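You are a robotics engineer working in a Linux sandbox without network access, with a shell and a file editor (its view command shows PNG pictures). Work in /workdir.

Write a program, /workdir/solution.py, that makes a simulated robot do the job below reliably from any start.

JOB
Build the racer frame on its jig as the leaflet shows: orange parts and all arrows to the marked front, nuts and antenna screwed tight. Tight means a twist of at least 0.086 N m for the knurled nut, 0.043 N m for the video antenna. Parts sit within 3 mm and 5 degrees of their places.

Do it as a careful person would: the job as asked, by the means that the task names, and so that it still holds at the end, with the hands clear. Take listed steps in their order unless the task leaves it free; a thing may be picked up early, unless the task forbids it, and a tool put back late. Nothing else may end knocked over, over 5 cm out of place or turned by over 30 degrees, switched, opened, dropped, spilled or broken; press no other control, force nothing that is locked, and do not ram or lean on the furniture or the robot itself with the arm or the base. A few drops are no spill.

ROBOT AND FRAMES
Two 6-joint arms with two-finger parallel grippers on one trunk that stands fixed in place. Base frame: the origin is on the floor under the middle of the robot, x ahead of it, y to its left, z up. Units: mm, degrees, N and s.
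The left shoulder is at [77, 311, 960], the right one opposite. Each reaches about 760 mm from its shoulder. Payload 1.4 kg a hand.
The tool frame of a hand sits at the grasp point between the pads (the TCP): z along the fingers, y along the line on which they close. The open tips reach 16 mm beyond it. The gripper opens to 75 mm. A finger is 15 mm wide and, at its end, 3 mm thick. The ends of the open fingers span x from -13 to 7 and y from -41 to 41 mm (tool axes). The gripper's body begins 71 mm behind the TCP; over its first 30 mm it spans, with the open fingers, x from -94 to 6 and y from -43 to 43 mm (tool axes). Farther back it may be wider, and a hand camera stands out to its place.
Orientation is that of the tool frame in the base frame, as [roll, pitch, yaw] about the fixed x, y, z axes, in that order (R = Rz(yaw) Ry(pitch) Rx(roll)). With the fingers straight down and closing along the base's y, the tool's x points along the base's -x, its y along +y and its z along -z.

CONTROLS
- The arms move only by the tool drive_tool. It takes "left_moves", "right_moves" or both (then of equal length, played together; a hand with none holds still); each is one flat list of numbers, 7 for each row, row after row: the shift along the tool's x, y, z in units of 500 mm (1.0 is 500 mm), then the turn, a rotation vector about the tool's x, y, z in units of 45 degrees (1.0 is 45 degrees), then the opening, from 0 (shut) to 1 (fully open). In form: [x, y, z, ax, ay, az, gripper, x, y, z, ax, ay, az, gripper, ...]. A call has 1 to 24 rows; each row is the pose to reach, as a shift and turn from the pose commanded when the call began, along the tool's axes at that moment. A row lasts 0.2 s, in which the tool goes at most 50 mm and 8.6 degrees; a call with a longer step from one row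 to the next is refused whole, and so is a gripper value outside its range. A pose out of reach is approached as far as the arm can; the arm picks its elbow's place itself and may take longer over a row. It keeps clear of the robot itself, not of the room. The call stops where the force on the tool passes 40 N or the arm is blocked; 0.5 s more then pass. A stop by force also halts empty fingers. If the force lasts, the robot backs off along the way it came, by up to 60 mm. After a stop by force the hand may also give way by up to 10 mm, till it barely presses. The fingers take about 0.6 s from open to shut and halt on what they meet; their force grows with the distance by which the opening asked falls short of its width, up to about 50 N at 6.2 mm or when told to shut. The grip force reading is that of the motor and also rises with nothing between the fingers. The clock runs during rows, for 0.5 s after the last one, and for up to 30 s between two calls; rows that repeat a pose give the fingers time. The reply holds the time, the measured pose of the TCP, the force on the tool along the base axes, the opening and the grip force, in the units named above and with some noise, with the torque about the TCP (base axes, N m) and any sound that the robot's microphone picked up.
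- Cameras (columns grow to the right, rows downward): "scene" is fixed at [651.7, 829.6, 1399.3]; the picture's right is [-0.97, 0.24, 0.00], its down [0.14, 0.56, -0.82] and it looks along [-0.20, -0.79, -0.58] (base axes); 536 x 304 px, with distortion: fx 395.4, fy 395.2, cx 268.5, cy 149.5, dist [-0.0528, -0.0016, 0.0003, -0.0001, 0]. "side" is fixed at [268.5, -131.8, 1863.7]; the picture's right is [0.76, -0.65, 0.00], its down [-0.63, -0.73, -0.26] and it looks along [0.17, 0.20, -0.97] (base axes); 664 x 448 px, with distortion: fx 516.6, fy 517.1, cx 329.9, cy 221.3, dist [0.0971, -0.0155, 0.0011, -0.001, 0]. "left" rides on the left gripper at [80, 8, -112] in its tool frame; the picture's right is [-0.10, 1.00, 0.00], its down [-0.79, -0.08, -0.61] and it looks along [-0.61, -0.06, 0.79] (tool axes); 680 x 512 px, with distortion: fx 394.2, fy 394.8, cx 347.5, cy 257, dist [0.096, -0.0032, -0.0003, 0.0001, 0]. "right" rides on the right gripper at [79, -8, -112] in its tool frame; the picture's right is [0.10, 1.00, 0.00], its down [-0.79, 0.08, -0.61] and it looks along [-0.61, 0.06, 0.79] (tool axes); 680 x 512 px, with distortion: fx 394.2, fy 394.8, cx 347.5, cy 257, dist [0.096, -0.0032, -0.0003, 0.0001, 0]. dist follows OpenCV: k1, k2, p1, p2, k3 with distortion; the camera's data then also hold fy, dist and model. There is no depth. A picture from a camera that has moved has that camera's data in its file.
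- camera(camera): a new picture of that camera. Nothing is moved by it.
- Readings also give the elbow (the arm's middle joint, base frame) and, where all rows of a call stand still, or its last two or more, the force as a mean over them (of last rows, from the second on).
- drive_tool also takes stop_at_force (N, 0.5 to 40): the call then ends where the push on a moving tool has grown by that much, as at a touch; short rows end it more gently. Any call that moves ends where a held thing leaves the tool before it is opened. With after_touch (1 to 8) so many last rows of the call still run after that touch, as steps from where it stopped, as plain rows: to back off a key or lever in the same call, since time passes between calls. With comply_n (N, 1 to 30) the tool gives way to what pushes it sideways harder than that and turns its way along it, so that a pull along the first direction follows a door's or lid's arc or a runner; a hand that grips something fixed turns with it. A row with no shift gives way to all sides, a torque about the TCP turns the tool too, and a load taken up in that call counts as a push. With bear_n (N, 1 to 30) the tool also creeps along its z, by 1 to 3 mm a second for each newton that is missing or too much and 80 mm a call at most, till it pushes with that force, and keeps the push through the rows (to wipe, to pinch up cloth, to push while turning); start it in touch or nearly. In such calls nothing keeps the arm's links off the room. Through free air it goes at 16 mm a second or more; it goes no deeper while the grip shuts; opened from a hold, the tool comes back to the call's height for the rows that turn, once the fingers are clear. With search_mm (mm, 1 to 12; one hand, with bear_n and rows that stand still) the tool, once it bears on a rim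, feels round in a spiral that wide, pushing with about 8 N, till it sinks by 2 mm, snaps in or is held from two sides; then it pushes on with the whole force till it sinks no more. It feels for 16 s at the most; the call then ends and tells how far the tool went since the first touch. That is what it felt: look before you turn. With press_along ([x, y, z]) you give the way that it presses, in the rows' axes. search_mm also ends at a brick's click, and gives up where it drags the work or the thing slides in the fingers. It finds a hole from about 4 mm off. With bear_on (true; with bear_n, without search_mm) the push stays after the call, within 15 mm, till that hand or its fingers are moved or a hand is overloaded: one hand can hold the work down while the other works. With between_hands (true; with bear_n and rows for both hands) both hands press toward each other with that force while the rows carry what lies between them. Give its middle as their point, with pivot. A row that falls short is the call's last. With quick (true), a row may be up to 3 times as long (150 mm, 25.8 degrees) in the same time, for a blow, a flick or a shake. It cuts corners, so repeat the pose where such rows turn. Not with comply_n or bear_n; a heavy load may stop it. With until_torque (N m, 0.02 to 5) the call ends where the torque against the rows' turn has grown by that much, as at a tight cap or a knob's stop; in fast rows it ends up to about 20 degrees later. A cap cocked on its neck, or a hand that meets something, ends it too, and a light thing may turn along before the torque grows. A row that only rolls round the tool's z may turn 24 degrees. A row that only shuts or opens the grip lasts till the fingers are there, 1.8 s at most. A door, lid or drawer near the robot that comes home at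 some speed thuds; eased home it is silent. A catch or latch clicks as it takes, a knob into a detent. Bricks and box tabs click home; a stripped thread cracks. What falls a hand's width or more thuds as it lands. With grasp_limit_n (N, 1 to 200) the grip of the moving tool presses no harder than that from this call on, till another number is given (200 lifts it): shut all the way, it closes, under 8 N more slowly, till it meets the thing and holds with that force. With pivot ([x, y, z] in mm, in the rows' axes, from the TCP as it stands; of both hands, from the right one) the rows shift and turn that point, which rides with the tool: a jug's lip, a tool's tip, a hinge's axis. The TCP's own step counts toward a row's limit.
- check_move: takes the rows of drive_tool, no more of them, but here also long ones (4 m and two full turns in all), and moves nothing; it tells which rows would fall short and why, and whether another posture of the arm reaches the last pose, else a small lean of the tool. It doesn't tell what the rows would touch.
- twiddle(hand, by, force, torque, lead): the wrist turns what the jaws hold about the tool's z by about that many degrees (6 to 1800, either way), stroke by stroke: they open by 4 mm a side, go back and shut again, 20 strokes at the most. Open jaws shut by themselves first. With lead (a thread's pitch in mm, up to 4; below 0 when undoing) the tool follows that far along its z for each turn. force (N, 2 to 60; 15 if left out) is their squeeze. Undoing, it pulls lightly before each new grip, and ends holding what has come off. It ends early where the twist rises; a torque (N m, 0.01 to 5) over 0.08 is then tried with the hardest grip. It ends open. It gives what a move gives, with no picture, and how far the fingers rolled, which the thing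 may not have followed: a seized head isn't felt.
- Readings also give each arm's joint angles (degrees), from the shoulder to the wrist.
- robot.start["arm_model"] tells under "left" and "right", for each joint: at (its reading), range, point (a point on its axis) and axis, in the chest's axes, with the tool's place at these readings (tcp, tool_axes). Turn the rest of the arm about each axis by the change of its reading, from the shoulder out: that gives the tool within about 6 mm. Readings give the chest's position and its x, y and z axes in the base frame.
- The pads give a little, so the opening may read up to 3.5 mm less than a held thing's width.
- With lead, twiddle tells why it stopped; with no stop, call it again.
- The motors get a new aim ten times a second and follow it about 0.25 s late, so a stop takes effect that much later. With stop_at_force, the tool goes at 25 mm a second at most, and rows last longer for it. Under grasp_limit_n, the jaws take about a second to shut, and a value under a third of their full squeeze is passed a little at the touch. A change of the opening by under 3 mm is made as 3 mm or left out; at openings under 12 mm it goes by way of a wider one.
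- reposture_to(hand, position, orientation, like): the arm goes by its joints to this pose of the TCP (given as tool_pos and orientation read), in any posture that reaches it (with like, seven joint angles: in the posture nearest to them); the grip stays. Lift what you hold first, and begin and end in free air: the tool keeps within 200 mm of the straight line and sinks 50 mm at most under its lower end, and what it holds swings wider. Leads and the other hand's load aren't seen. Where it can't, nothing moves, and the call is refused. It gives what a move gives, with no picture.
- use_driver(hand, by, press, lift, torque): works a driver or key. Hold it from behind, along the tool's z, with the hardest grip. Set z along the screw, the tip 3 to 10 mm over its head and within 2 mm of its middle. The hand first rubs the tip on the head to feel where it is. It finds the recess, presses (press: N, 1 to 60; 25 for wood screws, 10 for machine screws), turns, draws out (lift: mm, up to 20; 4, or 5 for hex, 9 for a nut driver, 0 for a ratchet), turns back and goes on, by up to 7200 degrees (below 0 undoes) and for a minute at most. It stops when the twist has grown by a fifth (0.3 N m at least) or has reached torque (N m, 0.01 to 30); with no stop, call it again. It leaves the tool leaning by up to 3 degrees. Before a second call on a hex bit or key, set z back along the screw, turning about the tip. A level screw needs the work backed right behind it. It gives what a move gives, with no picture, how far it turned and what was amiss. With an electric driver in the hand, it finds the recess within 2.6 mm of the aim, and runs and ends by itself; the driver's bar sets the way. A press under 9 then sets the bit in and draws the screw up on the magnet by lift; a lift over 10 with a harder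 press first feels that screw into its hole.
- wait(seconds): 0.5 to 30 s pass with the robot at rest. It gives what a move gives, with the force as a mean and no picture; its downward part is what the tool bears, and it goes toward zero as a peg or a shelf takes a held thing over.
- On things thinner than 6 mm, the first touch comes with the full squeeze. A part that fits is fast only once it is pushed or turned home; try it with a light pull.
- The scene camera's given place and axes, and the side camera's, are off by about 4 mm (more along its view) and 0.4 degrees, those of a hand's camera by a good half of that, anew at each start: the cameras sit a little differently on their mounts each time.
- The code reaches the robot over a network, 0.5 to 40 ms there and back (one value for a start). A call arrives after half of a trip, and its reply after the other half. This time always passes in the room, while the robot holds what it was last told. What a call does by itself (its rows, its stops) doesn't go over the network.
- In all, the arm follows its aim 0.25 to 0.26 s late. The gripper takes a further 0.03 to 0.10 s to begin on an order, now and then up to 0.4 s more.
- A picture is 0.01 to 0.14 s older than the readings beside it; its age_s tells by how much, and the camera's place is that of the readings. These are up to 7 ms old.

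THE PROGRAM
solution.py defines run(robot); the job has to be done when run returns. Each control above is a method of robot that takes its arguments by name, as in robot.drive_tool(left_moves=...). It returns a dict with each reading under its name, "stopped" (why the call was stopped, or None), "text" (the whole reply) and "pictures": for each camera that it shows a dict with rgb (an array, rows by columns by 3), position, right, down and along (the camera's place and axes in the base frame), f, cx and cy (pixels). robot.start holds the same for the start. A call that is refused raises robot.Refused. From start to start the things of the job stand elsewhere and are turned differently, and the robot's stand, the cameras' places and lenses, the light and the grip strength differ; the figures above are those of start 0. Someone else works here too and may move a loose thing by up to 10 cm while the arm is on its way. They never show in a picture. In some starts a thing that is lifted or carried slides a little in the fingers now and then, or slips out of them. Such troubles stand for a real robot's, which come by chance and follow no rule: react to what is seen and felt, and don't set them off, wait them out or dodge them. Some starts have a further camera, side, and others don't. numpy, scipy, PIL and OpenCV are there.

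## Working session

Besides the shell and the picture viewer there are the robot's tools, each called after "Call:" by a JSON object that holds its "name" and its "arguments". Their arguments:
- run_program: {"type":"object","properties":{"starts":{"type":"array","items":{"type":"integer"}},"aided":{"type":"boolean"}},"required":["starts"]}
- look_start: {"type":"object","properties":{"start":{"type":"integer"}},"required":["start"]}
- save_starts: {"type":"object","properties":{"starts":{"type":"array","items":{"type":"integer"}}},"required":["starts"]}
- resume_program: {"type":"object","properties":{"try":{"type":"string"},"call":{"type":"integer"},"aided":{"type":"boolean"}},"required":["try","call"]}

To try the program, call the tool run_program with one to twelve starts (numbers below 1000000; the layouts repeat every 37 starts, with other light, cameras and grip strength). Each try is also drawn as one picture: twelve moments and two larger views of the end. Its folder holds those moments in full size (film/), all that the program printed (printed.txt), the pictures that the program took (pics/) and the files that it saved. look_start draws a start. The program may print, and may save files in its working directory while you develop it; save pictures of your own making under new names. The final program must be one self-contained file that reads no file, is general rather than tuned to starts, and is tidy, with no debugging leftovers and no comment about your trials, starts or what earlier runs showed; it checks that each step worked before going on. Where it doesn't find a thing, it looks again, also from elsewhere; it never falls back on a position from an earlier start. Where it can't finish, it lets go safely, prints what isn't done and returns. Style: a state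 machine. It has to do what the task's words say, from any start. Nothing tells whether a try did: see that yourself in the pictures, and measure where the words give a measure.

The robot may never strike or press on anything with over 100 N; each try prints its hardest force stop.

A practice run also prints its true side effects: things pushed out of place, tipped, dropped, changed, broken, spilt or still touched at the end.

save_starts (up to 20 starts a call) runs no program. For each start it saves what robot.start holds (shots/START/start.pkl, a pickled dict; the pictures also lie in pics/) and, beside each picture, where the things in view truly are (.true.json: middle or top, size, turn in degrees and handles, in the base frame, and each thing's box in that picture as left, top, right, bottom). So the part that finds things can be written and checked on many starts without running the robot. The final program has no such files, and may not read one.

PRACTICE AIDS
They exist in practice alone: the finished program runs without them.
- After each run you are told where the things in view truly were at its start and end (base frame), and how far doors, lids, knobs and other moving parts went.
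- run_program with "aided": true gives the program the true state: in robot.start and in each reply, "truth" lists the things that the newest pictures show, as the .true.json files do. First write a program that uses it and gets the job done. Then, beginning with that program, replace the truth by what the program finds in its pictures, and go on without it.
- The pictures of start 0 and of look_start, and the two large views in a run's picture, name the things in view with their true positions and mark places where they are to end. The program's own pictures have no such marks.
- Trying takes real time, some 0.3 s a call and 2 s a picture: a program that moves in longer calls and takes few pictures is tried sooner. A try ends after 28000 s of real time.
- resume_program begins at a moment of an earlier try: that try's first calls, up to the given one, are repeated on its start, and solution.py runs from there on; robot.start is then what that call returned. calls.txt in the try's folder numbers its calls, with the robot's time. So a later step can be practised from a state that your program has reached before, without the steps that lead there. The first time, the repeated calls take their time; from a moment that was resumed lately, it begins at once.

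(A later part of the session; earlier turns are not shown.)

```bash
cd /workdir && wc -l src/*.py dev/*.py && cat src/10_geom.py && cat src/20_models.py
```

```text
   324 src/10_geom.py
   192 src/20_models.py
   316 src/30_vision.py
   251 src/40_arm.py
    93 src/50_kinds.py
   255 src/60_world.py
   261 src/70_plan.py
    13 src/80_job.py
   104 dev/ba.py
    31 dev/base0.py
     8 dev/build.py
    34 dev/fake.py
    44 dev/kin0.py
    38 dev/lib0.py
    17 dev/mont.py
    18 dev/note.py
    30 dev/rect0.py
  1723 dev/sol.py
    22 dev/summ.py
    21 dev/t1.py
    30 dev/t10.py
     9 dev/t11.py
    25 dev/t2.py
    15 dev/t3.py
    33 dev/t4.py
    33 dev/t5.py
     6 dev/t6.py
    15 dev/t7.py
    29 dev/t8.py
    15 dev/t9.py
    41 dev/tools.py
    41 dev/x_ctl.py
  4087 total
"""Builds the racer frame on its jig.

Every picture of a hand camera is matched against edge models of the board and the parts.
That gives the true pose of the hand, of the part it holds and of the pins it goes onto.
The world frame is the board's: origin on its top under the middle of the frame, x to the
frame's tail, z up. Poses are 4x4 matrices, twists are (shift in mm, turn in radians).
"""
import itertools
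import math

import cv2
import numpy as np
from scipy.spatial import ConvexHull, cKDTree

cv2.setNumThreads(1)
RNG = np.random.default_rng(0)
DEG = math.pi / 180
UP = np.array([0.0, 0.0, 1.0])


# ---------------------------------------------------------------- poses

def unit(v):
    v = np.asarray(v, float)
    return v / np.maximum(np.linalg.norm(v, axis=-1, keepdims=True), 1e-12)


def norm(v):
    return float(np.linalg.norm(v))


def wrap(degrees):
    return (degrees + 180) % 360 - 180


def rotation(vector):
    return cv2.Rodrigues(np.asarray(vector, float))[0]


def rotvec(R):
    axis = np.array([R[2, 1] - R[1, 2], R[0, 2] - R[2, 0], R[1, 0] - R[0, 1]]) / 2
    sine, cosine = norm(axis), (np.trace(R) - 1) / 2
    if cosine < -0.99:
        return cv2.Rodrigues(np.ascontiguousarray(R))[0].ravel()
    return axis * (math.atan2(sine, cosine) / sine if sine > 1e-9 else 1.0)


def pose(p=(0, 0, 0), R=None):
    T = np.eye(4)
    T[:3, 3] = p
    if R is not None:
        T[:3, :3] = R
    return T


def shift(x=0.0, y=0.0, z=0.0):
    return pose((x, y, z))


def turn(x=0.0, y=0.0, z=0.0):
    """Turns about the fixed x, y and z axes in that order, in degrees."""
    return pose(R=rotation([0, 0, z * DEG]) @ rotation([0, y * DEG, 0]) @ rotation([x * DEG, 0, 0]))


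def inv(T):
    return pose(-T[:3, :3].T @ T[:3, 3], T[:3, :3].T)


def apply(T, points):
    return np.asarray(points) @ T[:3, :3].T + T[:3, 3]


def twist(T):
    return np.concatenate([T[:3, 3], rotvec(T[:3, :3])])


def untwist(v):
    return pose(v[:3], rotation(v[3:]))


def blend(A, B, share):
    return A @ untwist(share * twist(inv(A) @ B))


def skew(v):
    return np.array([[0, -v[2], v[1]], [v[2], 0, -v[0]], [-v[1], v[0], 0]])


def adjoint(T):
    """Carries a twist from T's own frame to the frame that T is given in."""
    A = np.zeros((6, 6))
    A[:3, :3] = A[3:, 3:] = T[:3, :3]
    A[:3, 3:] = skew(T[:3, 3]) @ T[:3, :3]
    return A


def carry(cov, T):
    A = adjoint(T)
    return A @ cov @ A.T


def spread(mm, degrees):
    """Covariance of a twist from its standard deviations."""
    return np.diag(np.concatenate([np.ones(3) * mm, np.ones(3) * degrees * DEG]) ** 2)


def heading(T):
    return math.degrees(math.atan2(T[1, 0], T[0, 0]))


def lean(T):
    return math.degrees(math.acos(np.clip(T[2, 2], -1, 1)))


def angle_between(A, B):
    return math.degrees(norm(rotvec(A[:3, :3].T @ B[:3, :3])))


# ---------------------------------------------------------------- edge models

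def circle(r, n=24, at=(0, 0), phase=0.0):
    a = (np.arange(n) + phase) * 2 * math.pi / n
    return np.stack([at[0] + r * np.cos(a), at[1] + r * np.sin(a)], 1)


def rounded(corners, n=4):
    """Outline through corners (x, y, radius), each rounded off with its radius."""
    corners = np.asarray(corners, float)
    points = []
    for before, here, after in zip(np.roll(corners, 1, 0), corners, np.roll(corners, -1, 0)):
        a, b = unit(before[:2] - here[:2]), unit(after[:2] - here[:2])
        if here[2] == 0:
            points.append(here[:2])
            continue
        half = math.acos(np.clip(a @ b, -1, 1)) / 2
        centre = here[:2] + unit(a + b) * here[2] / math.sin(half)
        ends = [here[:2] + d * here[2] / math.tan(half) - centre for d in (a, b)]
        first = math.atan2(ends[0][1], ends[0][0])
        sweep = wrap(math.degrees(math.atan2(ends[1][1], ends[1][0]) - first)) * DEG
        for t in first + sweep * np.linspace(0, 1, n + 1):
            points.append(centre + here[2] * np.array([math.cos(t), math.sin(t)]))
    return np.array(points)


def oblong(x0, x1, y0, y1, r=0.0):
    return rounded([(x1, y0, r), (x1, y1, r), (x0, y1, r), (x0, y0, r)], 3)


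def mirrored(half):
    """Completes an outline from its y > 0 half, listed from +x to -x."""
    half = np.array(half, float)
    return np.vstack([half, half[::-1] * [1, -1, 1][:half.shape[1]]])


def quartered(quarter):
    """Completes an outline from its quarter with x, y > 0."""
    return mirrored(quarter + [(-x, *rest) for x, *rest in quarter[::-1]])


def softened(outline):
    """Cuts an outline's corners, twice."""
    for _ in range(2):
        after = np.roll(outline, -1, 0)
        outline = np.stack([0.75 * outline + 0.25 * after, 0.25 * outline + 0.75 * after], 1).reshape(-1, 2)
    return outline


def level(outline, z):
    return np.column_stack([outline, np.full(len(outline), float(z))])


def pieces(length, step):
    return np.maximum(1, np.round(length / step)).astype(int)


class Solid:
    """A convex lump that hides what lies behind it and that the hands must keep out of."""

    def __init__(self, points):
        hull = ConvexHull(points)
        self.points = points[hull.vertices]
        self.planes = np.unique(np.round(hull.equations, 3), axis=0)
        self.centre = (points.min(0) + points.max(0)) / 2
        self.radius = np.linalg.norm(points - self.centre, axis=1).max()


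class Shape:
    """Sampled edges, coloured surface spots and convex solids of one rigid thing.

    An edge row holds its point, its direction, the normals of its two faces and whether
    it shows only in outline. A spot row holds its point, its normal and its colour.
    """

    def __init__(self, step=1.5):
        self.step = step
        self.edges = np.zeros((0, 13))
        self.spots = np.zeros((0, 7))
        self.solids = []

    def _sample(self, a, b, n1, n2, smooth, step):
        count = pieces(np.linalg.norm(b - a, axis=1), step or self.step)
        i = np.repeat(np.arange(len(a)), count)
        t = np.concatenate([(np.arange(c) + 0.5) / c for c in count])[:, None]
        rows = np.column_stack([a[i] + (b - a)[i] * t, unit(b - a)[i], n1[i], n2[i], smooth[i]])
        self.edges = np.vstack([self.edges, rows])

    def loft(self, rings, colour=None, T=np.eye(4), step=None, convex=True):
        """A body through rings of equally many points, counter-clockwise from the last."""
        rings = apply(T, np.array(rings))
        ahead = np.roll(rings, -1, 1)
        sides = unit(np.cross(ahead[:-1] - rings[1:], ahead[1:] - rings[:-1]))
        caps = unit(np.cross(rings, ahead).sum(1))
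        faces = np.concatenate([-caps[0] + 0 * sides[:1], sides, caps[-1] + 0 * sides[:1]])
        groups = ((rings, ahead, faces[:-1], faces[1:]),
                  (rings[:-1], rings[1:], np.roll(sides, 1, 1), sides))
        for group in groups:
            a, b, n1, n2 = (g.reshape(-1, 3) for g in group)
            self._sample(a, b, n1, n2, (n1 * n2).sum(1) > 0.6, step)
        if convex:
            self.lump(rings[:, ::max(1, rings.shape[1] // 12)].reshape(-1, 3))
        if colour is not None:
            self._cover(rings, ahead, sides, caps, colour, convex)

    def _cover(self, rings, ahead, sides, caps, colour, convex):
        a, b, c, d = (g.reshape(-1, 3) for g in (rings[:-1], ahead[:-1], rings[1:], ahead[1:]))
        normals = sides.reshape(-1, 3)
        if convex:
            for ring, after, cap in ((rings[0], ahead[0], -caps[0]), (rings[-1], ahead[-1], caps[-1])):
                middle = ring * 0 + ring.mean(0)
                a, b, c, d = (np.vstack(p) for p in ((a, ring), (b, after), (c, middle), (d, middle)))
                normals = np.vstack([normals, ring * 0 + cap])
        area = np.linalg.norm(np.cross(d - a, c - b), axis=1) / 2
        count = int(np.clip(area.sum() / 14, 6, 200))
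        i = np.searchsorted(np.cumsum(area), (np.arange(count) + 0.5) / count * area.sum())
        u, v = (0.15 + 0.7 * (np.arange(count)[:, None] * k % 1) for k in (0.7549, 0.5698))
        points = (a[i] * (1 - u) + b[i] * u) * (1 - v) + (c[i] * (1 - u) + d[i] * u) * v
        self.paint(points, colour, normals[i])

    def prism(self, outline, z0, z1, colour=None, bevel=0.0, **more):
        rings = [level(outline, z0), level(outline, z1)]
        if bevel:
            small = (outline - outline.mean(0)) * (1 - 2 * bevel / np.ptp(outline, axis=0)) + outline.mean(0)
            rings = [level(small, z0), level(outline, z0 + bevel), level(outline, z1 - bevel), level(small, z1)]
        self.loft(rings, colour, **more)

    def lathe(self, profile, colour=None, at=(0, 0), n=24, **more):
        self.loft([level(circle(r, n, at), z) for r, z in profile], colour, **more)

    def line(self, outline, z, T=np.eye(4), step=None):
        """A closed line on a face that looks along z: a print, a hole's rim."""
        a = apply(T, level(outline, z))
        normal = a * 0 + T[:3, 2]
        self._sample(a, np.roll(a, -1, 0), normal, normal, np.zeros(len(a)), step)

    def add(self, other, T):
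        """Takes in another shape, placed at T."""
        self.edges = np.vstack([self.edges, move_edges(other.edges, T)])
        self.spots = np.vstack([self.spots, move_spots(other.spots, T)])
        for solid in other.solids:
            self.lump(apply(T, solid.points))

    def cloud(self, solids=None, step=2.5):
        """Points all over the solids' faces, about that far apart."""
        points = []
        for solid in solids or self.solids:
            for corners in solid.points[ConvexHull(solid.points).simplices]:
                lengths = np.linalg.norm(corners - np.roll(corners, 1, 0), axis=1)
                a, b, c = np.roll(corners, 1 - int(lengths.argmin()), 0)
                u, v = (g.reshape(-1, 1) for g in np.meshgrid(
                    *(np.linspace(0, 1, 2 + int(2 * n / step)) for n in (lengths.min(), lengths.max()))))
                points.append((a * (1 - u) + b * u) * (1 - v) + c * v)
        points = np.vstack(points)
        return points[np.unique(np.round(points / step), axis=0, return_index=True)[1]]

    def lump(self, points):
        self.solids.append(Solid(np.asarray(points, float)))

    def slab(self, outline, z0, z1):
        self.lump(np.vstack([level(outline, z0), level(outline, z1)]))

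    def paint(self, points, colour, normal=UP):
        rows = np.column_stack([points, points * 0 + normal, np.full(len(points), colour)])
        self.spots = np.vstack([self.spots, rows])

    def fill(self, outline, z, colour, step=4.0):
        """Colours the inside of an outline on a level face."""
        lo, hi = outline.min(0), outline.max(0)
        grid = itertools.product(*(np.arange(a + step / 3, b, step) for a, b in zip(lo, hi)))
        contour = outline.astype(np.float32)
        inside = [p for p in grid if cv2.pointPolygonTest(contour, p, True) > step / 5]
        self.paint(level(np.array(inside), z), colour)


def move_edges(edges, T):
    R = T[:3, :3].T
    return np.column_stack([apply(T, edges[:, :3]), edges[:, 3:6] @ R, edges[:, 6:9] @ R,
                            edges[:, 9:12] @ R, edges[:, 12]])


def move_spots(spots, T):
    return np.column_stack([apply(T, spots[:, :3]), spots[:, 3:6] @ T[:3, :3].T, spots[:, 6]])


def hidden(points, bodies, margin=-0.3):
    """Which points (camera frame) lie behind a solid of the bodies [(shape, pose), ...]."""
    out = np.zeros(len(points), bool)
    distance = np.linalg.norm(points, axis=1)
    rays = points / distance[:, None]
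    for shape, T in bodies if len(points) else ():
        local, eye = apply(inv(T), points), inv(T)[:3, 3]
        centres = apply(T, [s.centre for s in shape.solids])
        along = rays @ centres.T
        radii = np.array([s.radius for s in shape.solids]) + max(margin, 0)
        near = ((centres ** 2).sum(1) - along ** 2 < radii ** 2) & (along - radii < distance[:, None])
        for k in np.flatnonzero(near.any(0)):
            i = np.flatnonzero(near[:, k] & ~out)
            planes = shape.solids[k].planes
            here = local[i] @ planes[:, :3].T + planes[:, 3] - margin
            there = planes[:, :3] @ eye + planes[:, 3] - margin
            t = here / (here - there + 1e-9)
            enter = np.where(here > 0, np.where(there > 0, 2, t), 0).max(1)
            leave = np.where((there > 0) & (here <= 0), t, 1).min(1)
            out[i] = enter < leave
    return out


# ---------------------------------------------------------------- the things

ORANGE, BLUE, PURPLE, GREEN, RED, GOLD, GREY, WHITE, MAT, WOOD = range(10)
CORNERS = np.array([(1, 1), (-1, 1), (-1, -1), (1, -1)])
INNER, OUTER = 15.25, 28


def arrow(tip, neck, tail, wide, narrow):
    return np.array([(tip, 0), (neck, -wide), (neck, -narrow), (tail, -narrow),
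                     (tail, narrow), (neck, narrow), (neck, wide)])


def board_shape():
    s = Shape(2)
    s.prism(oblong(-179.46, 119.44, -339.34, 339.18, 6.95), -11, 0, step=9)
    s.fill(oblong(-178, 118, -338, 338), 0, WOOD, 30)
    s.paint(level(np.array([(x, y) for x in (-200, 135) for y in range(-330, 340, 30)]
                           + [(x, y) for y in (-360, 360) for x in range(-180, 130, 20)]), -11), MAT)
    for corner in CORNERS:
        s.prism(circle(10.93, 24, corner * 80), 0, 19.77, WHITE)
    for end in (turn(), turn(z=180)):
        wall, side, top = 72.73, 20.78, 19.84
        s.prism(oblong(wall, 77.7, -side, side), 0, top, WHITE, T=end, step=3)
        cheek = oblong(52.26, wall, 15.5, side)
        for outline in (cheek, cheek[::-1] * [1, -1]):
            s.prism(outline, 0, top, T=end, step=3)
    s.slab(oblong(-72, 72, -15, 15), 0, 18)
    for y in (195.75, 277.53):
        s.prism(oblong(-154.6, 93.92, -4, 4) + [0, y], 0, 8, step=8)
    return s


def base_shape():
    s = Shape(1.5)
    outline = softened(quartered([(72.6, 13.08), (72.51, 15.4), (66, 15.69), (50, 15.01), (40.45, 14.41), (35.88, 35.34), (22.56, 36.56), (10.18, 20.38)]))
    s.prism(outline, 18, 20, convex=False)
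    s.fill(outline, 20, GREY, 8)
    s.line(arrow(-69.75, -63.28, -58.44, 5.44, 2.0), 20)
    s.slab(oblong(-72, 72, -15, 15), 18, 20)
    s.slab(oblong(-30, 30, -21, 21), 18, 20)
    for x in (1, -1):
        s.slab(np.vstack([circle(8, 8, (x * OUTER, y)) for y in (OUTER, -OUTER)]), 18, 20)
    for corner in CORNERS:
        thick, thin_pin = 1.99, 1.49
        s.lathe([(thick, 20), (thick, 60.34), (1.07, 62.47)], at=corner * OUTER, n=12, step=2)
        s.lathe([(thin_pin, 20), (thin_pin, 47.58), (0.82, 49.43)], at=corner * INNER, n=12, step=2)
    return s


def finger_shape(side):
    """The finger on the tool's +y or -y side, with its pad at y = 0."""
    s = Shape(1.5)
    rings = [level(oblong(x0, x1, *sorted((side * inside, side * outside))), z) for z, x0, x1, inside, outside in (
        (-62, -62.0, 7.56, 3.06, 25.94), (-45, -48.33, 5.84, 2.87, 21.44), (-28, -44.19, 6.03, 1.75, 13.99),
        (-8, -28.43, 5.02, 1.04, 7.17), (4, -16.22, 5.7, 0.09, 4.84), (13, -8.17, 5.69, 0.16, 3.15), (16, -5.35, 5.22, 0.21, 2.9))]
    s.loft(rings, convex=False)
    s.edges = s.edges[(np.abs(s.edges[:, 5]) > 0.3) & (s.edges[:, 2] > -48) | (s.edges[:, 2] > 14)]
    for pair in zip(rings, rings[1:]):
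        s.lump(np.vstack(pair))
    s.slab(oblong(-94, 8, *sorted((-side * 45, side * 28))), -86, -62)
    return s


def waisted_plate():
    s = Shape(1.5)
    outline = softened(quartered([(41.06, 19.41), (33.46, 37.08), (20.8, 34.66), (10.1, 20.53)]))
    s.prism(outline, 0, 2, convex=False)
    s.fill(outline, 2, GREY, 7)
    s.slab(oblong(-38, 38, -21, 21), 0, 2)
    for x in (1, -1):
        s.slab(outline[outline[:, 0] * x > 18][::2], 0, 2)
    for corner in CORNERS:
        s.line(circle(2.44, 12, corner * OUTER), 2)
    return s


def clamp_shape():
    s = waisted_plate()
    for corner in CORNERS:
        s.line(circle(1.89, 12, corner * INNER), 2)
    return s


def top_shape():
    s = waisted_plate()
    s.prism(rounded(quartered([(33.79, 10.5, 2), (15.13, 14.56, 0)])), 2, 3.71)
    return s


def circuit_board(half, colour, grommet):
    s = Shape(1.2)
    s.prism(oblong(-half, half, -half, half, 2.56), 3.85, 3.89, colour)
    for corner in CORNERS:
        s.lathe([(2.46, 0), (3.37, 7.23)], grommet, corner * INNER, 12)
        s.line(circle(1.76, 12, corner * INNER), 7.55)
    return s


def speed_shape():
    s = circuit_board(19.93, GREEN, PURPLE)
    long, wide, top = 14.97, 11.05, 7.41
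    s.prism(oblong(-long, long, -wide, wide, 1), 4.59, top, GREEN)
    mark = arrow(-13.25, -5.6, 0.04, 6.66, 2.44)
    s.line(mark, top)
    s.fill(mark, top, WHITE, 2)
    return s


def flight_shape():
    s = circuit_board(18.97, RED, WHITE)
    s.prism(oblong(-4.71, 4.45, 11.53, 18.9), 4.01, 7.36, WHITE)
    s.prism(oblong(-6.66, 6.38, -18.23, -13.15), 4.22, 7.17, WHITE)
    s.prism(oblong(13.59, 18.15, -6.44, 6.61), 7.1, 7.14, WHITE)
    s.prism(oblong(0.33, 11.34, -5.43, 5.58), 4.12, 5.57, GREY)
    mark = arrow(-17.41, -8.79, -2.1, 7.09, 2.66)
    s.line(mark, 4.27)
    s.fill(mark, 4.6, WHITE, 2)
    return s


def nut_shape():
    s = Shape(1)
    r, rim, bevel, top = 7.58, 6.82, 0.93, 10.07
    s.lathe([(rim, 0), (r, bevel), (r, top - bevel), (rim, top)], PURPLE)
    s.line(circle(1.96, 12), top)
    return s


def motor_shape(colour):
    """A motor arm along +x, with the motor's axis at the origin."""
    s = Shape(1.5)
    outline = softened(mirrored([(16.4, 4.88), (6.94, 12.24), (-11.81, 11.4), (-22.11, 6.02), (-35.35, 6.18), (-92.41, 6.26), (-97.59, 5.46), (-99.29, 2.17)]))
    s.prism(outline, 0, 5, convex=False)
    s.slab(oblong(-101, -10, -6, 6), 0, 5)
    s.slab(circle(13, 12), 0, 5)
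    bell, lid, shaft = 13.01, 21.62, 1.82
    s.lathe([(bell, 7.92), (bell, lid - 1), (12.58, lid)])
    s.paint(level(circle(bell, 40), 15), colour, level(circle(1, 40), 0))
    s.lathe([(shaft, lid + 2), (shaft, 40.01)], n=12)
    s.prism(oblong(-55.61, -24.61, -1, 1) * [1, 3.77], 5, 7.78, colour)
    s.fill(oblong(-100, -60, -6, 6), 5, GREY, 5)
    for x, r in ((OUTER, 1.75), (INNER, 1.31)):
        s.line(circle(r, 12, ((x - 80) * math.sqrt(2), 0)), 5)
    return s


def sleeved_mount(colour, way):
    """Two sleeves on the y axis, with wings that run along x (way: 1 or -1) to a body."""
    s = Shape(1.5)
    r, low, top, wing_low, wing_top, half = 5.34, 7.13, 30.67, 8.63, 28.34, 1.72
    for side in (1, -1):
        sleeve, root = np.array([0, side * OUTER]), np.array([way * 17.41, side * 11.65])
        s.lathe([(r, low), (r, top - 0.86), (r - 0.7, top)], colour, sleeve, 20)
        s.line(circle(2.96, 12, sleeve), top)
        along = root - sleeve
        T = pose((*sleeve, 0)) @ turn(z=math.degrees(math.atan2(along[1], along[0])))
        s.prism(oblong(r - 1, norm(along), -half, half), wing_low, wing_top, colour, T=T)
    return s


def cage_shape():
    s = sleeved_mount(ORANGE, -1)
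    cheek = rounded([(-15.49, 0, 1), (-15.65, 30.05, 2), (-36.56, 29.94, 3), (-42.09, 15.56, 3), (-40.53, 0, 1)], 2)
    inside, outside = 10.24, 13.89
    for z0, z1 in ((inside, outside), (-outside, -inside)):
        s.prism(cheek, z0, z1, ORANGE, T=turn(x=90))
    camera = shift(-26.87, 0, 15.29) @ turn(y=-66.83)
    s.prism(oblong(-9.06, 8.37, -1, 1) * [1, 9.5], -6.57, 7.17, GREY, T=camera)
    s.lathe([(7.34, 11.67), (7.47, 16.32)], GREY, n=16, T=camera)
    s.lathe([(5.8, 6.5), (6.0, 11.09)], n=16, T=camera)
    s.slab(oblong(-43, -16, -10, 10), 0, 2)
    return s


def tail_shape():
    s = sleeved_mount(BLUE, 1)
    half, top, stud = 13.79, 30.29, (32.93, 0)
    s.prism(oblong(15.99, 41.62, -half, half, 2.64), 0, top, BLUE)
    s.prism(circle(4.62, 6, stud), top, 31.63, GOLD)
    s.lathe([(3.21, 32.58), (3.14, 36.15), (2.11, 38.52)], GOLD, stud, 12)
    return s


def antenna_shape():
    s = Shape(1.2)
    foot, neck, stem, cap = 10.07, 33.94, 2.38, 8.28
    s.prism(circle(6.92, 6), 0, foot, GOLD)
    s.lathe([(stem, foot), (stem, neck)], GREY, n=12)
    s.lathe([(2.68, neck), (cap, 39.55), (cap, 51.06), (6.78, 54.03)], RED)
    return s
```

```bash
cd /workdir && cat src/30_vision.py
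```

```text
# ---------------------------------------------------------------- pictures

def thin(rows, most):
    return rows if len(rows) <= most else rows[np.linspace(0, len(rows) - 1, most).astype(int)]


def colour_maps(rgb):
    """For each colour, how well each pixel's hue and saturation go with it (0 to 255)."""
    hue, saturation, _ = cv2.split(cv2.cvtColor(rgb, cv2.COLOR_RGB2HSV_FULL))
    hues, saturations = (np.arange(256) * 360 / 256 + 30) % 360 - 30, np.arange(256) / 255
    bands = (((10, 16, 27, 32), (0.5, 0.64, 2, 3)), ((190, 203, 232, 242), (0.2, 0.35, 2, 3)),
             ((242, 255, 305, 329), (0.22, 0.36, 2, 3)), ((95, 112, 160, 175), (0.26, 0.38, 2, 3)),
             ((-25, -12, 10, 16), (0.22, 0.42, 2, 3)), ((28, 32, 48, 58), (0.46, 0.6, 2, 3)),
             ((-50, -40, 340, 350), (-2, -1, 0.17, 0.3)), ((-50, -40, 340, 350), (-2, -1, 0.24, 0.38)),
             ((50, 75, 170, 190), (0.06, 0.12, 0.3, 0.4)), ((23, 29, 46, 58), (0.16, 0.26, 0.52, 0.64)))
    maps = []
    for pair in bands:
        tables = (np.interp(x, band, (0, 255, 255, 0)).astype(np.uint8) for x, band in zip((hues, saturations), pair))
        maps.append(cv2.min(*(cv2.LUT(channel, table) for channel, table in zip((hue, saturation), tables))))
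    maps[GREY] = cv2.min(maps[GREY], 255 - maps[MAT])
    return np.array(maps)


class Guess:
    """A pose to be fitted to a picture, given in the frame of a parent or of the camera.

    After the fit, share tells how much of its outline the picture shows, tint how well
    the colours agree, and exposed how much of it should be in sight at all.
    """

    def __init__(self, shape, T, cov, parent=None):
        self.shape, self.parent = shape, parent
        self.T = self.prior = T
        self.cov = self.doubt = cov
        self.edges, self.spots = shape.edges[:0], shape.spots[:0]
        self.share = self.tint = self.exposed = 0.0

    @property
    def seen(self):
        return self.parent.T @ self.T if self.parent else self.T

    @property
    def quality(self):
        return self.share + 0.4 * self.tint


def facing(edges, T):
    """The edge rows of a thing at T (camera frame) that are turned to the camera."""
    sight = unit(edges[:, :3] - inv(T)[:3, 3])
    front1, front2 = ((sight * edges[:, k:k + 3]).sum(1) < 0 for k in (6, 9))
    keep = np.where(edges[:, 12] > 0, front1 != front2, front1 | front2)
    return edges[keep & (np.abs((sight * edges[:, 3:6]).sum(1)) < 0.985)]


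def facing_spots(spots, T):
    return spots[(unit(spots[:, :3] - inv(T)[:3, 3]) * spots[:, 3:6]).sum(1) < -0.12]


class View:
    """One picture with its lens, and the means to find edge models in it."""

    BINS = 8

    def __init__(self, picture):
        self.rgb = np.ascontiguousarray(picture["rgb"])
        self.height, self.width = self.rgb.shape[:2]
        self.focal = np.array([picture["f"], picture.get("fy", picture["f"])])
        self.centre = np.array([picture["cx"], picture["cy"]])
        self.dist = np.asarray(picture.get("dist", np.zeros(5)), float)
        axes = np.column_stack([picture["right"], picture["down"], picture["along"]])
        u, _, vt = np.linalg.svd(axes)
        self.given = pose(picture["position"], u @ vt)
        self.smooth = cv2.GaussianBlur(self.rgb.astype(np.float32), (0, 0), 0.7)
        self.fingers = []
        self._maps = {}
        self._colours = None
        steps = np.linalg.norm(self.smooth[2::3, 2::3] - self.smooth[:-2:3, :-2:3], axis=2)
        self.grain = max(1.0, float(np.percentile(steps, 35)))

    def project(self, points):
        depth = np.maximum(points[..., 2], 1.0)
        x, y = np.clip(points[..., 0] / depth, -2, 2), np.clip(points[..., 1] / depth, -2, 2)
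        k1, k2, p1, p2 = self.dist[:4]
        r = x * x + y * y
        gain = 1 + r * (k1 + k2 * r)
        u = x * gain + 2 * p1 * x * y + p2 * (r + 2 * x * x)
        v = y * gain + 2 * p2 * x * y + p1 * (r + 2 * y * y)
        return np.stack([u, v], -1) * self.focal + self.centre

    def rays(self, pixels):
        K = np.array([[self.focal[0], 0, self.centre[0]], [0, self.focal[1], self.centre[1]], [0, 0, 1]])
        flat = cv2.undistortPoints(np.asarray(pixels, float).reshape(-1, 1, 2), K, self.dist)[:, 0]
        return np.column_stack([flat, np.ones(len(flat))])

    def within(self, points, border=4):
        uv = self.project(points)
        return ((points[..., 2] > 30) & (uv[..., 0] > border) & (uv[..., 0] < self.width - border)
                & (uv[..., 1] > border) & (uv[..., 1] < self.height - border))

    def uncovered(self, points, bodies):
        keep = self.within(points)
        keep[keep] = ~hidden(points[keep], self.fingers, 0.8)
        keep[keep] = ~hidden(points[keep], bodies)
        return keep

    def sight(self, guess, bodies):
        """Picks the edges and spots of a guess that this picture should show."""
        T = guess.seen
        edges, spots = facing(guess.shape.edges, T), facing_spots(guess.shape.spots, T)
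        rows = np.vstack([edges[:, :3], spots[:, :3]])
        own = self.within(apply(T, rows))
        if own.any():
            own = ~hidden(apply(T, rows), [(guess.shape, T)])
        keep = own.copy()
        keep[own] = self.uncovered(apply(T, rows[own]), bodies)
        guess.edges, guess.spots = edges[keep[:len(edges)]], spots[keep[len(edges):]]
        guess.exposed = len(guess.edges) / max(1, own[:len(edges)].sum())

    def outline(self, edges, T):
        """Pixels of the edge rows, and their unit normals in the picture."""
        points = apply(T, edges[:, :3])
        uv = self.project(points)
        along = unit(self.project(points + 0.1 * edges[:, 3:6] @ T[:3, :3].T) - uv)
        return uv, along[:, ::-1] * [1, -1]

    def contrast(self, step, brightness):
        return step / (self.grain + 0.03 * brightness + 1.0)

    def edge_map(self, blur):
        """For each direction, how near each pixel is to an edge of that direction."""
        if 0 not in self._maps:
            gx, gy = (cv2.Sobel(self.smooth, cv2.CV_32F, *d, scale=0.25) for d in ((1, 0), (0, 1)))
            ones = np.ones((1, 3), np.float32)
            xx, yy, xy = (cv2.transform(g, ones) for g in (gx * gx, gy * gy, gx * gy))
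            size, angle = cv2.cartToPolar(xx - yy, 2 * xy)
            strength = self.contrast(np.sqrt(size), cv2.transform(self.smooth, ones / 3))
            strength = np.clip((strength - 1.2) / 3.5, 0, 1)
            maps = [strength * np.clip(np.cos(angle - np.float32(2 * math.pi * k / self.BINS)), 0, 1) ** 2
                    for k in range(self.BINS)]
            self._maps[0] = (255 * np.array(maps)).astype(np.uint8)
        if blur not in self._maps:
            disc = cv2.getStructuringElement(cv2.MORPH_ELLIPSE, (2 * blur - 1,) * 2)
            self._maps[blur] = np.array([cv2.blur(cv2.dilate(m, disc), (2 * blur + 1,) * 2)
                                         for m in self._maps[0]])
        return self._maps[blur]

    def lookup(self, maps, layer, uv):
        u = np.clip(uv[..., 0] + 0.5, 0, self.width - 1).astype(np.int32)
        v = np.clip(uv[..., 1] + 0.5, 0, self.height - 1).astype(np.int32)
        return maps[layer, v, u] / np.float32(255)

    def layers(self, edges, T):
        normal = self.outline(edges, T)[1]
        return np.round(np.arctan2(normal[:, 1], normal[:, 0]) / math.pi * self.BINS).astype(int) % self.BINS

    def sweep(self, shape, T, shifts, blur):
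        """Agreement with the picture of a thing at T, slid by each of some pixel shifts."""
        edges, spots = thin(facing(shape.edges, T), 110), thin(facing_spots(shape.spots, T), 50)
        at_edges, at_spots = (self.project(apply(T, rows[:, :3])) + shifts[:, None] for rows in (edges, spots))
        return (self.lookup(self.edge_map(blur), self.layers(edges, T), at_edges).mean(1)
                + self.lookup(self.colours(), spots[:, 6].astype(int), at_spots).mean(1))

    def peaks(self, colour, radius, most):
        """The middles of the strongest patches of a colour that are about so many pixels wide."""
        small = cv2.resize(self.colours()[colour], None, fx=0.5, fy=0.5, interpolation=cv2.INTER_AREA)
        dense = cv2.GaussianBlur(small.astype(np.float32), (0, 0), max(0.7, radius / 4))
        size = 2 * max(1, int(radius / 2)) + 1
        v, u = np.nonzero((dense >= cv2.dilate(dense, np.ones((size, size)))) & (dense > 28))
        order = np.argsort(-dense[v, u])[:400]
        return self.distinct(2.0 * np.column_stack([u, v])[order] + 0.5, np.eye(2), radius, most).reshape(-1, 2)

    def scores(self, edges, spots, T, twists, blur):
        """Agreement with the picture of the poses T * twists."""
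        w = twists[:, 3:]
        angle = np.linalg.norm(w, axis=1)[:, None, None] + 1e-9
        K = np.cross(np.eye(3), w[:, None, :]) / angle
        R = (T[:3, :3] @ (np.eye(3) + np.sin(angle) * K + (1 - np.cos(angle)) * K @ K)).astype(np.float32)
        t = apply(T, twists[:, :3]).astype(np.float32)[:, None]

        def pixels(rows):
            return self.project(rows[:, :3].astype(np.float32) @ R.transpose(0, 2, 1) + t)

        score = self.lookup(self.edge_map(blur), self.layers(edges, T), pixels(edges)).mean(1)
        if len(spots):
            tint = self.lookup(self.colours(), spots[:, 6].astype(int), pixels(spots)).mean(1)
            score = score + tint * min(1, 0.15 * blur + 0.2)
        return score

    def search(self, edges, spots, T, cov, count=600, keep=3):
        """The best few poses within a covariance, from rounds of ever finer random tries."""
        edges, spots = thin(edges, 160), thin(spots, 60)
        root = np.linalg.cholesky(cov)
        J = self.jacobian(edges, T, None).reshape(-1, 6)
        reach = math.sqrt(np.mean((J @ root) ** 2) * 6)
        precision = J.T @ J / len(J)
        white = RNG.standard_normal((count, 6))
        white[0] = 0
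        blurs = [b for b in (16, 8, 4, 2, 1) if b <= max(1, reach / 1.5)]
        for blur in blurs + [1]:
            value = np.concatenate([self.scores(edges, spots, T, w @ root.T, blur)
                                    for w in np.array_split(white, 1 + len(white) // 600)])
            order = np.argsort(-value + 0.002 * (white ** 2).sum(1))
            best = self.distinct(white[order], root.T @ precision @ root, blur, 12)
            local = np.linalg.cholesky(np.linalg.inv(4 * np.eye(6) + 3 * root.T @ precision @ root / blur ** 2))
            white = np.vstack([best, np.repeat(best, 30, 0) + RNG.standard_normal((30 * len(best), 6)) @ local.T])
        return [T @ untwist(root @ w) for w in self.distinct(best, root.T @ precision @ root, 2, keep)]

    @staticmethod
    def distinct(ranked, metric, pixels, most):
        chosen = []
        while len(ranked) and len(chosen) < most:
            chosen.append(ranked[0])
            d = ranked - ranked[0]
            ranked = ranked[((d @ metric) * d).sum(1) > (0.7 * pixels) ** 2]
        return np.array(chosen)

    def jacobian(self, edges, T, normal):
        """Pixel motion of the edge rows for a twist of T: along normals, or both ways."""
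        if normal is None:
            return np.stack([self.jacobian(edges, T, np.tile(n, (len(edges), 1))) for n in np.eye(2)], 1)
        p = apply(T, edges[:, :3])
        depth = np.maximum(p[:, 2:], 1.0)
        g = np.column_stack([normal, -(normal * p[:, :2] / depth).sum(1)]) * self.focal[0] / depth @ T[:3, :3]
        return np.column_stack([g, np.cross(edges[:, :3], g)])

    def crossings(self, uv, normal, reach):
        """Where edges cross each normal within reach: offsets, and their strength (0 to 1)."""
        offsets = np.arange(-reach - 2, reach + 3)
        profile = 0
        for side in (-1.2, 0, 1.2):
            at = (uv + side * normal[:, ::-1] * [1, -1])[:, None] + offsets[:, None] * normal[:, None]
            profile = profile + cv2.remap(self.smooth, at.astype(np.float32), None, cv2.INTER_LINEAR,
                                          borderMode=cv2.BORDER_REPLICATE) / 3
        step = np.linalg.norm(profile[:, 2:] - profile[:, :-2], axis=2)
        a, b, c = step[:, :-2], step[:, 1:-1], step[:, 2:]
        strength = np.clip((self.contrast(b, profile[:, 2:-2].mean(2)) - 1.0) / 3.5, 0, 1)
        strength *= (b >= a) & (b > c)
        return offsets[2:-2] + np.clip((c - a) / (2 * (2 * b - a - c) + 1e-6), -0.5, 0.5), strength

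    def matches(self, edges, T, scale):
        """For each edge row: its normal, the way to the likeliest edge, and a weight."""
        uv, normal = self.outline(edges, T)
        offset, strength = self.crossings(uv, normal, int(2 * scale) + 2)
        weight = strength / (1 + (offset / scale) ** 2) ** 2
        i = np.arange(len(uv)), weight.argmax(1)
        offset, weight = offset[i], weight[i]
        if scale < 2 and len(uv) > 4:
            found = uv + offset[:, None] * normal
            rivals = cKDTree(uv).query(found, 4)[1]
            gaps = np.abs(((found[:, None] - uv[rivals]) * normal[rivals]).sum(2))
            parallel = np.abs((normal[rivals] * normal[:, None]).sum(2)) > 0.97
            close = np.linalg.norm(found[:, None] - uv[rivals], axis=2) < 4
            weight = weight * ~(parallel & close & (gaps < np.abs(offset)[:, None] - 0.4)).any(1)
        return normal, offset, weight

    def refine(self, guesses, scales=(2.5, 1.6, 1.0, 0.8)):
        """Moves the guesses together onto the picture's edges, against their priors."""
        block = {guess: slice(6 * i, 6 * i + 6) for i, guess in enumerate(guesses)}
        size = 6 * len(guesses)
        stiffness = np.zeros((size, size))
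        for guess, i in block.items():
            stiffness[i, i] = np.linalg.inv(guess.doubt)
        shown = [(guess, thin(guess.edges, 500)) for guess in guesses if len(guess.edges) > 5]
        if not shown:
            return
        for scale in scales:
            parts = []
            for guess, edges in shown:
                normal, offset, weight = self.matches(edges, guess.seen, scale)
                J = np.zeros((len(edges), size))
                J[:, block[guess]] = self.jacobian(edges, guess.seen, normal)
                if guess.parent in block:
                    J[:, block[guess.parent]] = J[:, block[guess]] @ adjoint(inv(guess.T))
                parts.append((J, offset, weight * (1 + (offset / scale) ** 2) ** 2,
                              np.full(len(edges), 4 / max(2.0, len(edges) / 80))))
            J, offset, strength, trust = (np.concatenate(p) for p in zip(*parts))
            away = np.concatenate([twist(inv(guess.prior) @ guess.T) for guess in guesses])
            step = np.zeros(size)
            for _ in range(4):
                weight = trust * strength / (1 + ((offset - J @ step) / scale) ** 2) ** 2
                H = J.T @ (J * weight[:, None]) + stiffness
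                step = np.linalg.solve(H, J.T @ (weight * offset) - stiffness @ away)
            for guess, i in block.items():
                guess.T = guess.T @ untwist(step[i])
        cov = np.linalg.inv(H)
        for guess, i in block.items():
            guess.cov = cov[i, i]
        for (guess, _), (J, offset, strength, _) in zip(shown, parts):
            guess.share = float(np.mean(np.sqrt(strength) * (np.abs(offset - J @ step) < 1.1)))
            if len(guess.spots):
                uv = self.project(apply(guess.seen, guess.spots[:, :3]))
                guess.tint = float(self.lookup(self.colours(), guess.spots[:, 6].astype(int), uv).mean())

    def locate(self, guess, bodies, count=500, keep=2, cov=None):
        """Searches and fits one guess alone, within its own doubt or a wider covariance."""
        cov = guess.doubt if cov is None else cov
        best = Guess(guess.shape, guess.seen, cov)
        if len(guess.edges) < 12:
            return best
        tries = []
        for T in self.search(guess.edges, guess.spots, best.T, cov, count, keep):
            trial = Guess(guess.shape, best.T, cov)
            trial.T, trial.edges, trial.spots, trial.exposed = T, guess.edges, guess.spots, guess.exposed
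            if bodies is not None:
                self.sight(trial, bodies)
            self.refine([trial], (2.0, 1.2, 0.8))
            away = twist(inv(trial.prior) @ trial.T)
            tries.append((trial.quality - 0.002 * away @ np.linalg.solve(cov, away), trial))
        return max(tries, key=lambda t: t[0])[1]

    def colours(self):
        if self._colours is None:
            self._colours = colour_maps(self.smooth.astype(np.uint8))
        return self._colours
```

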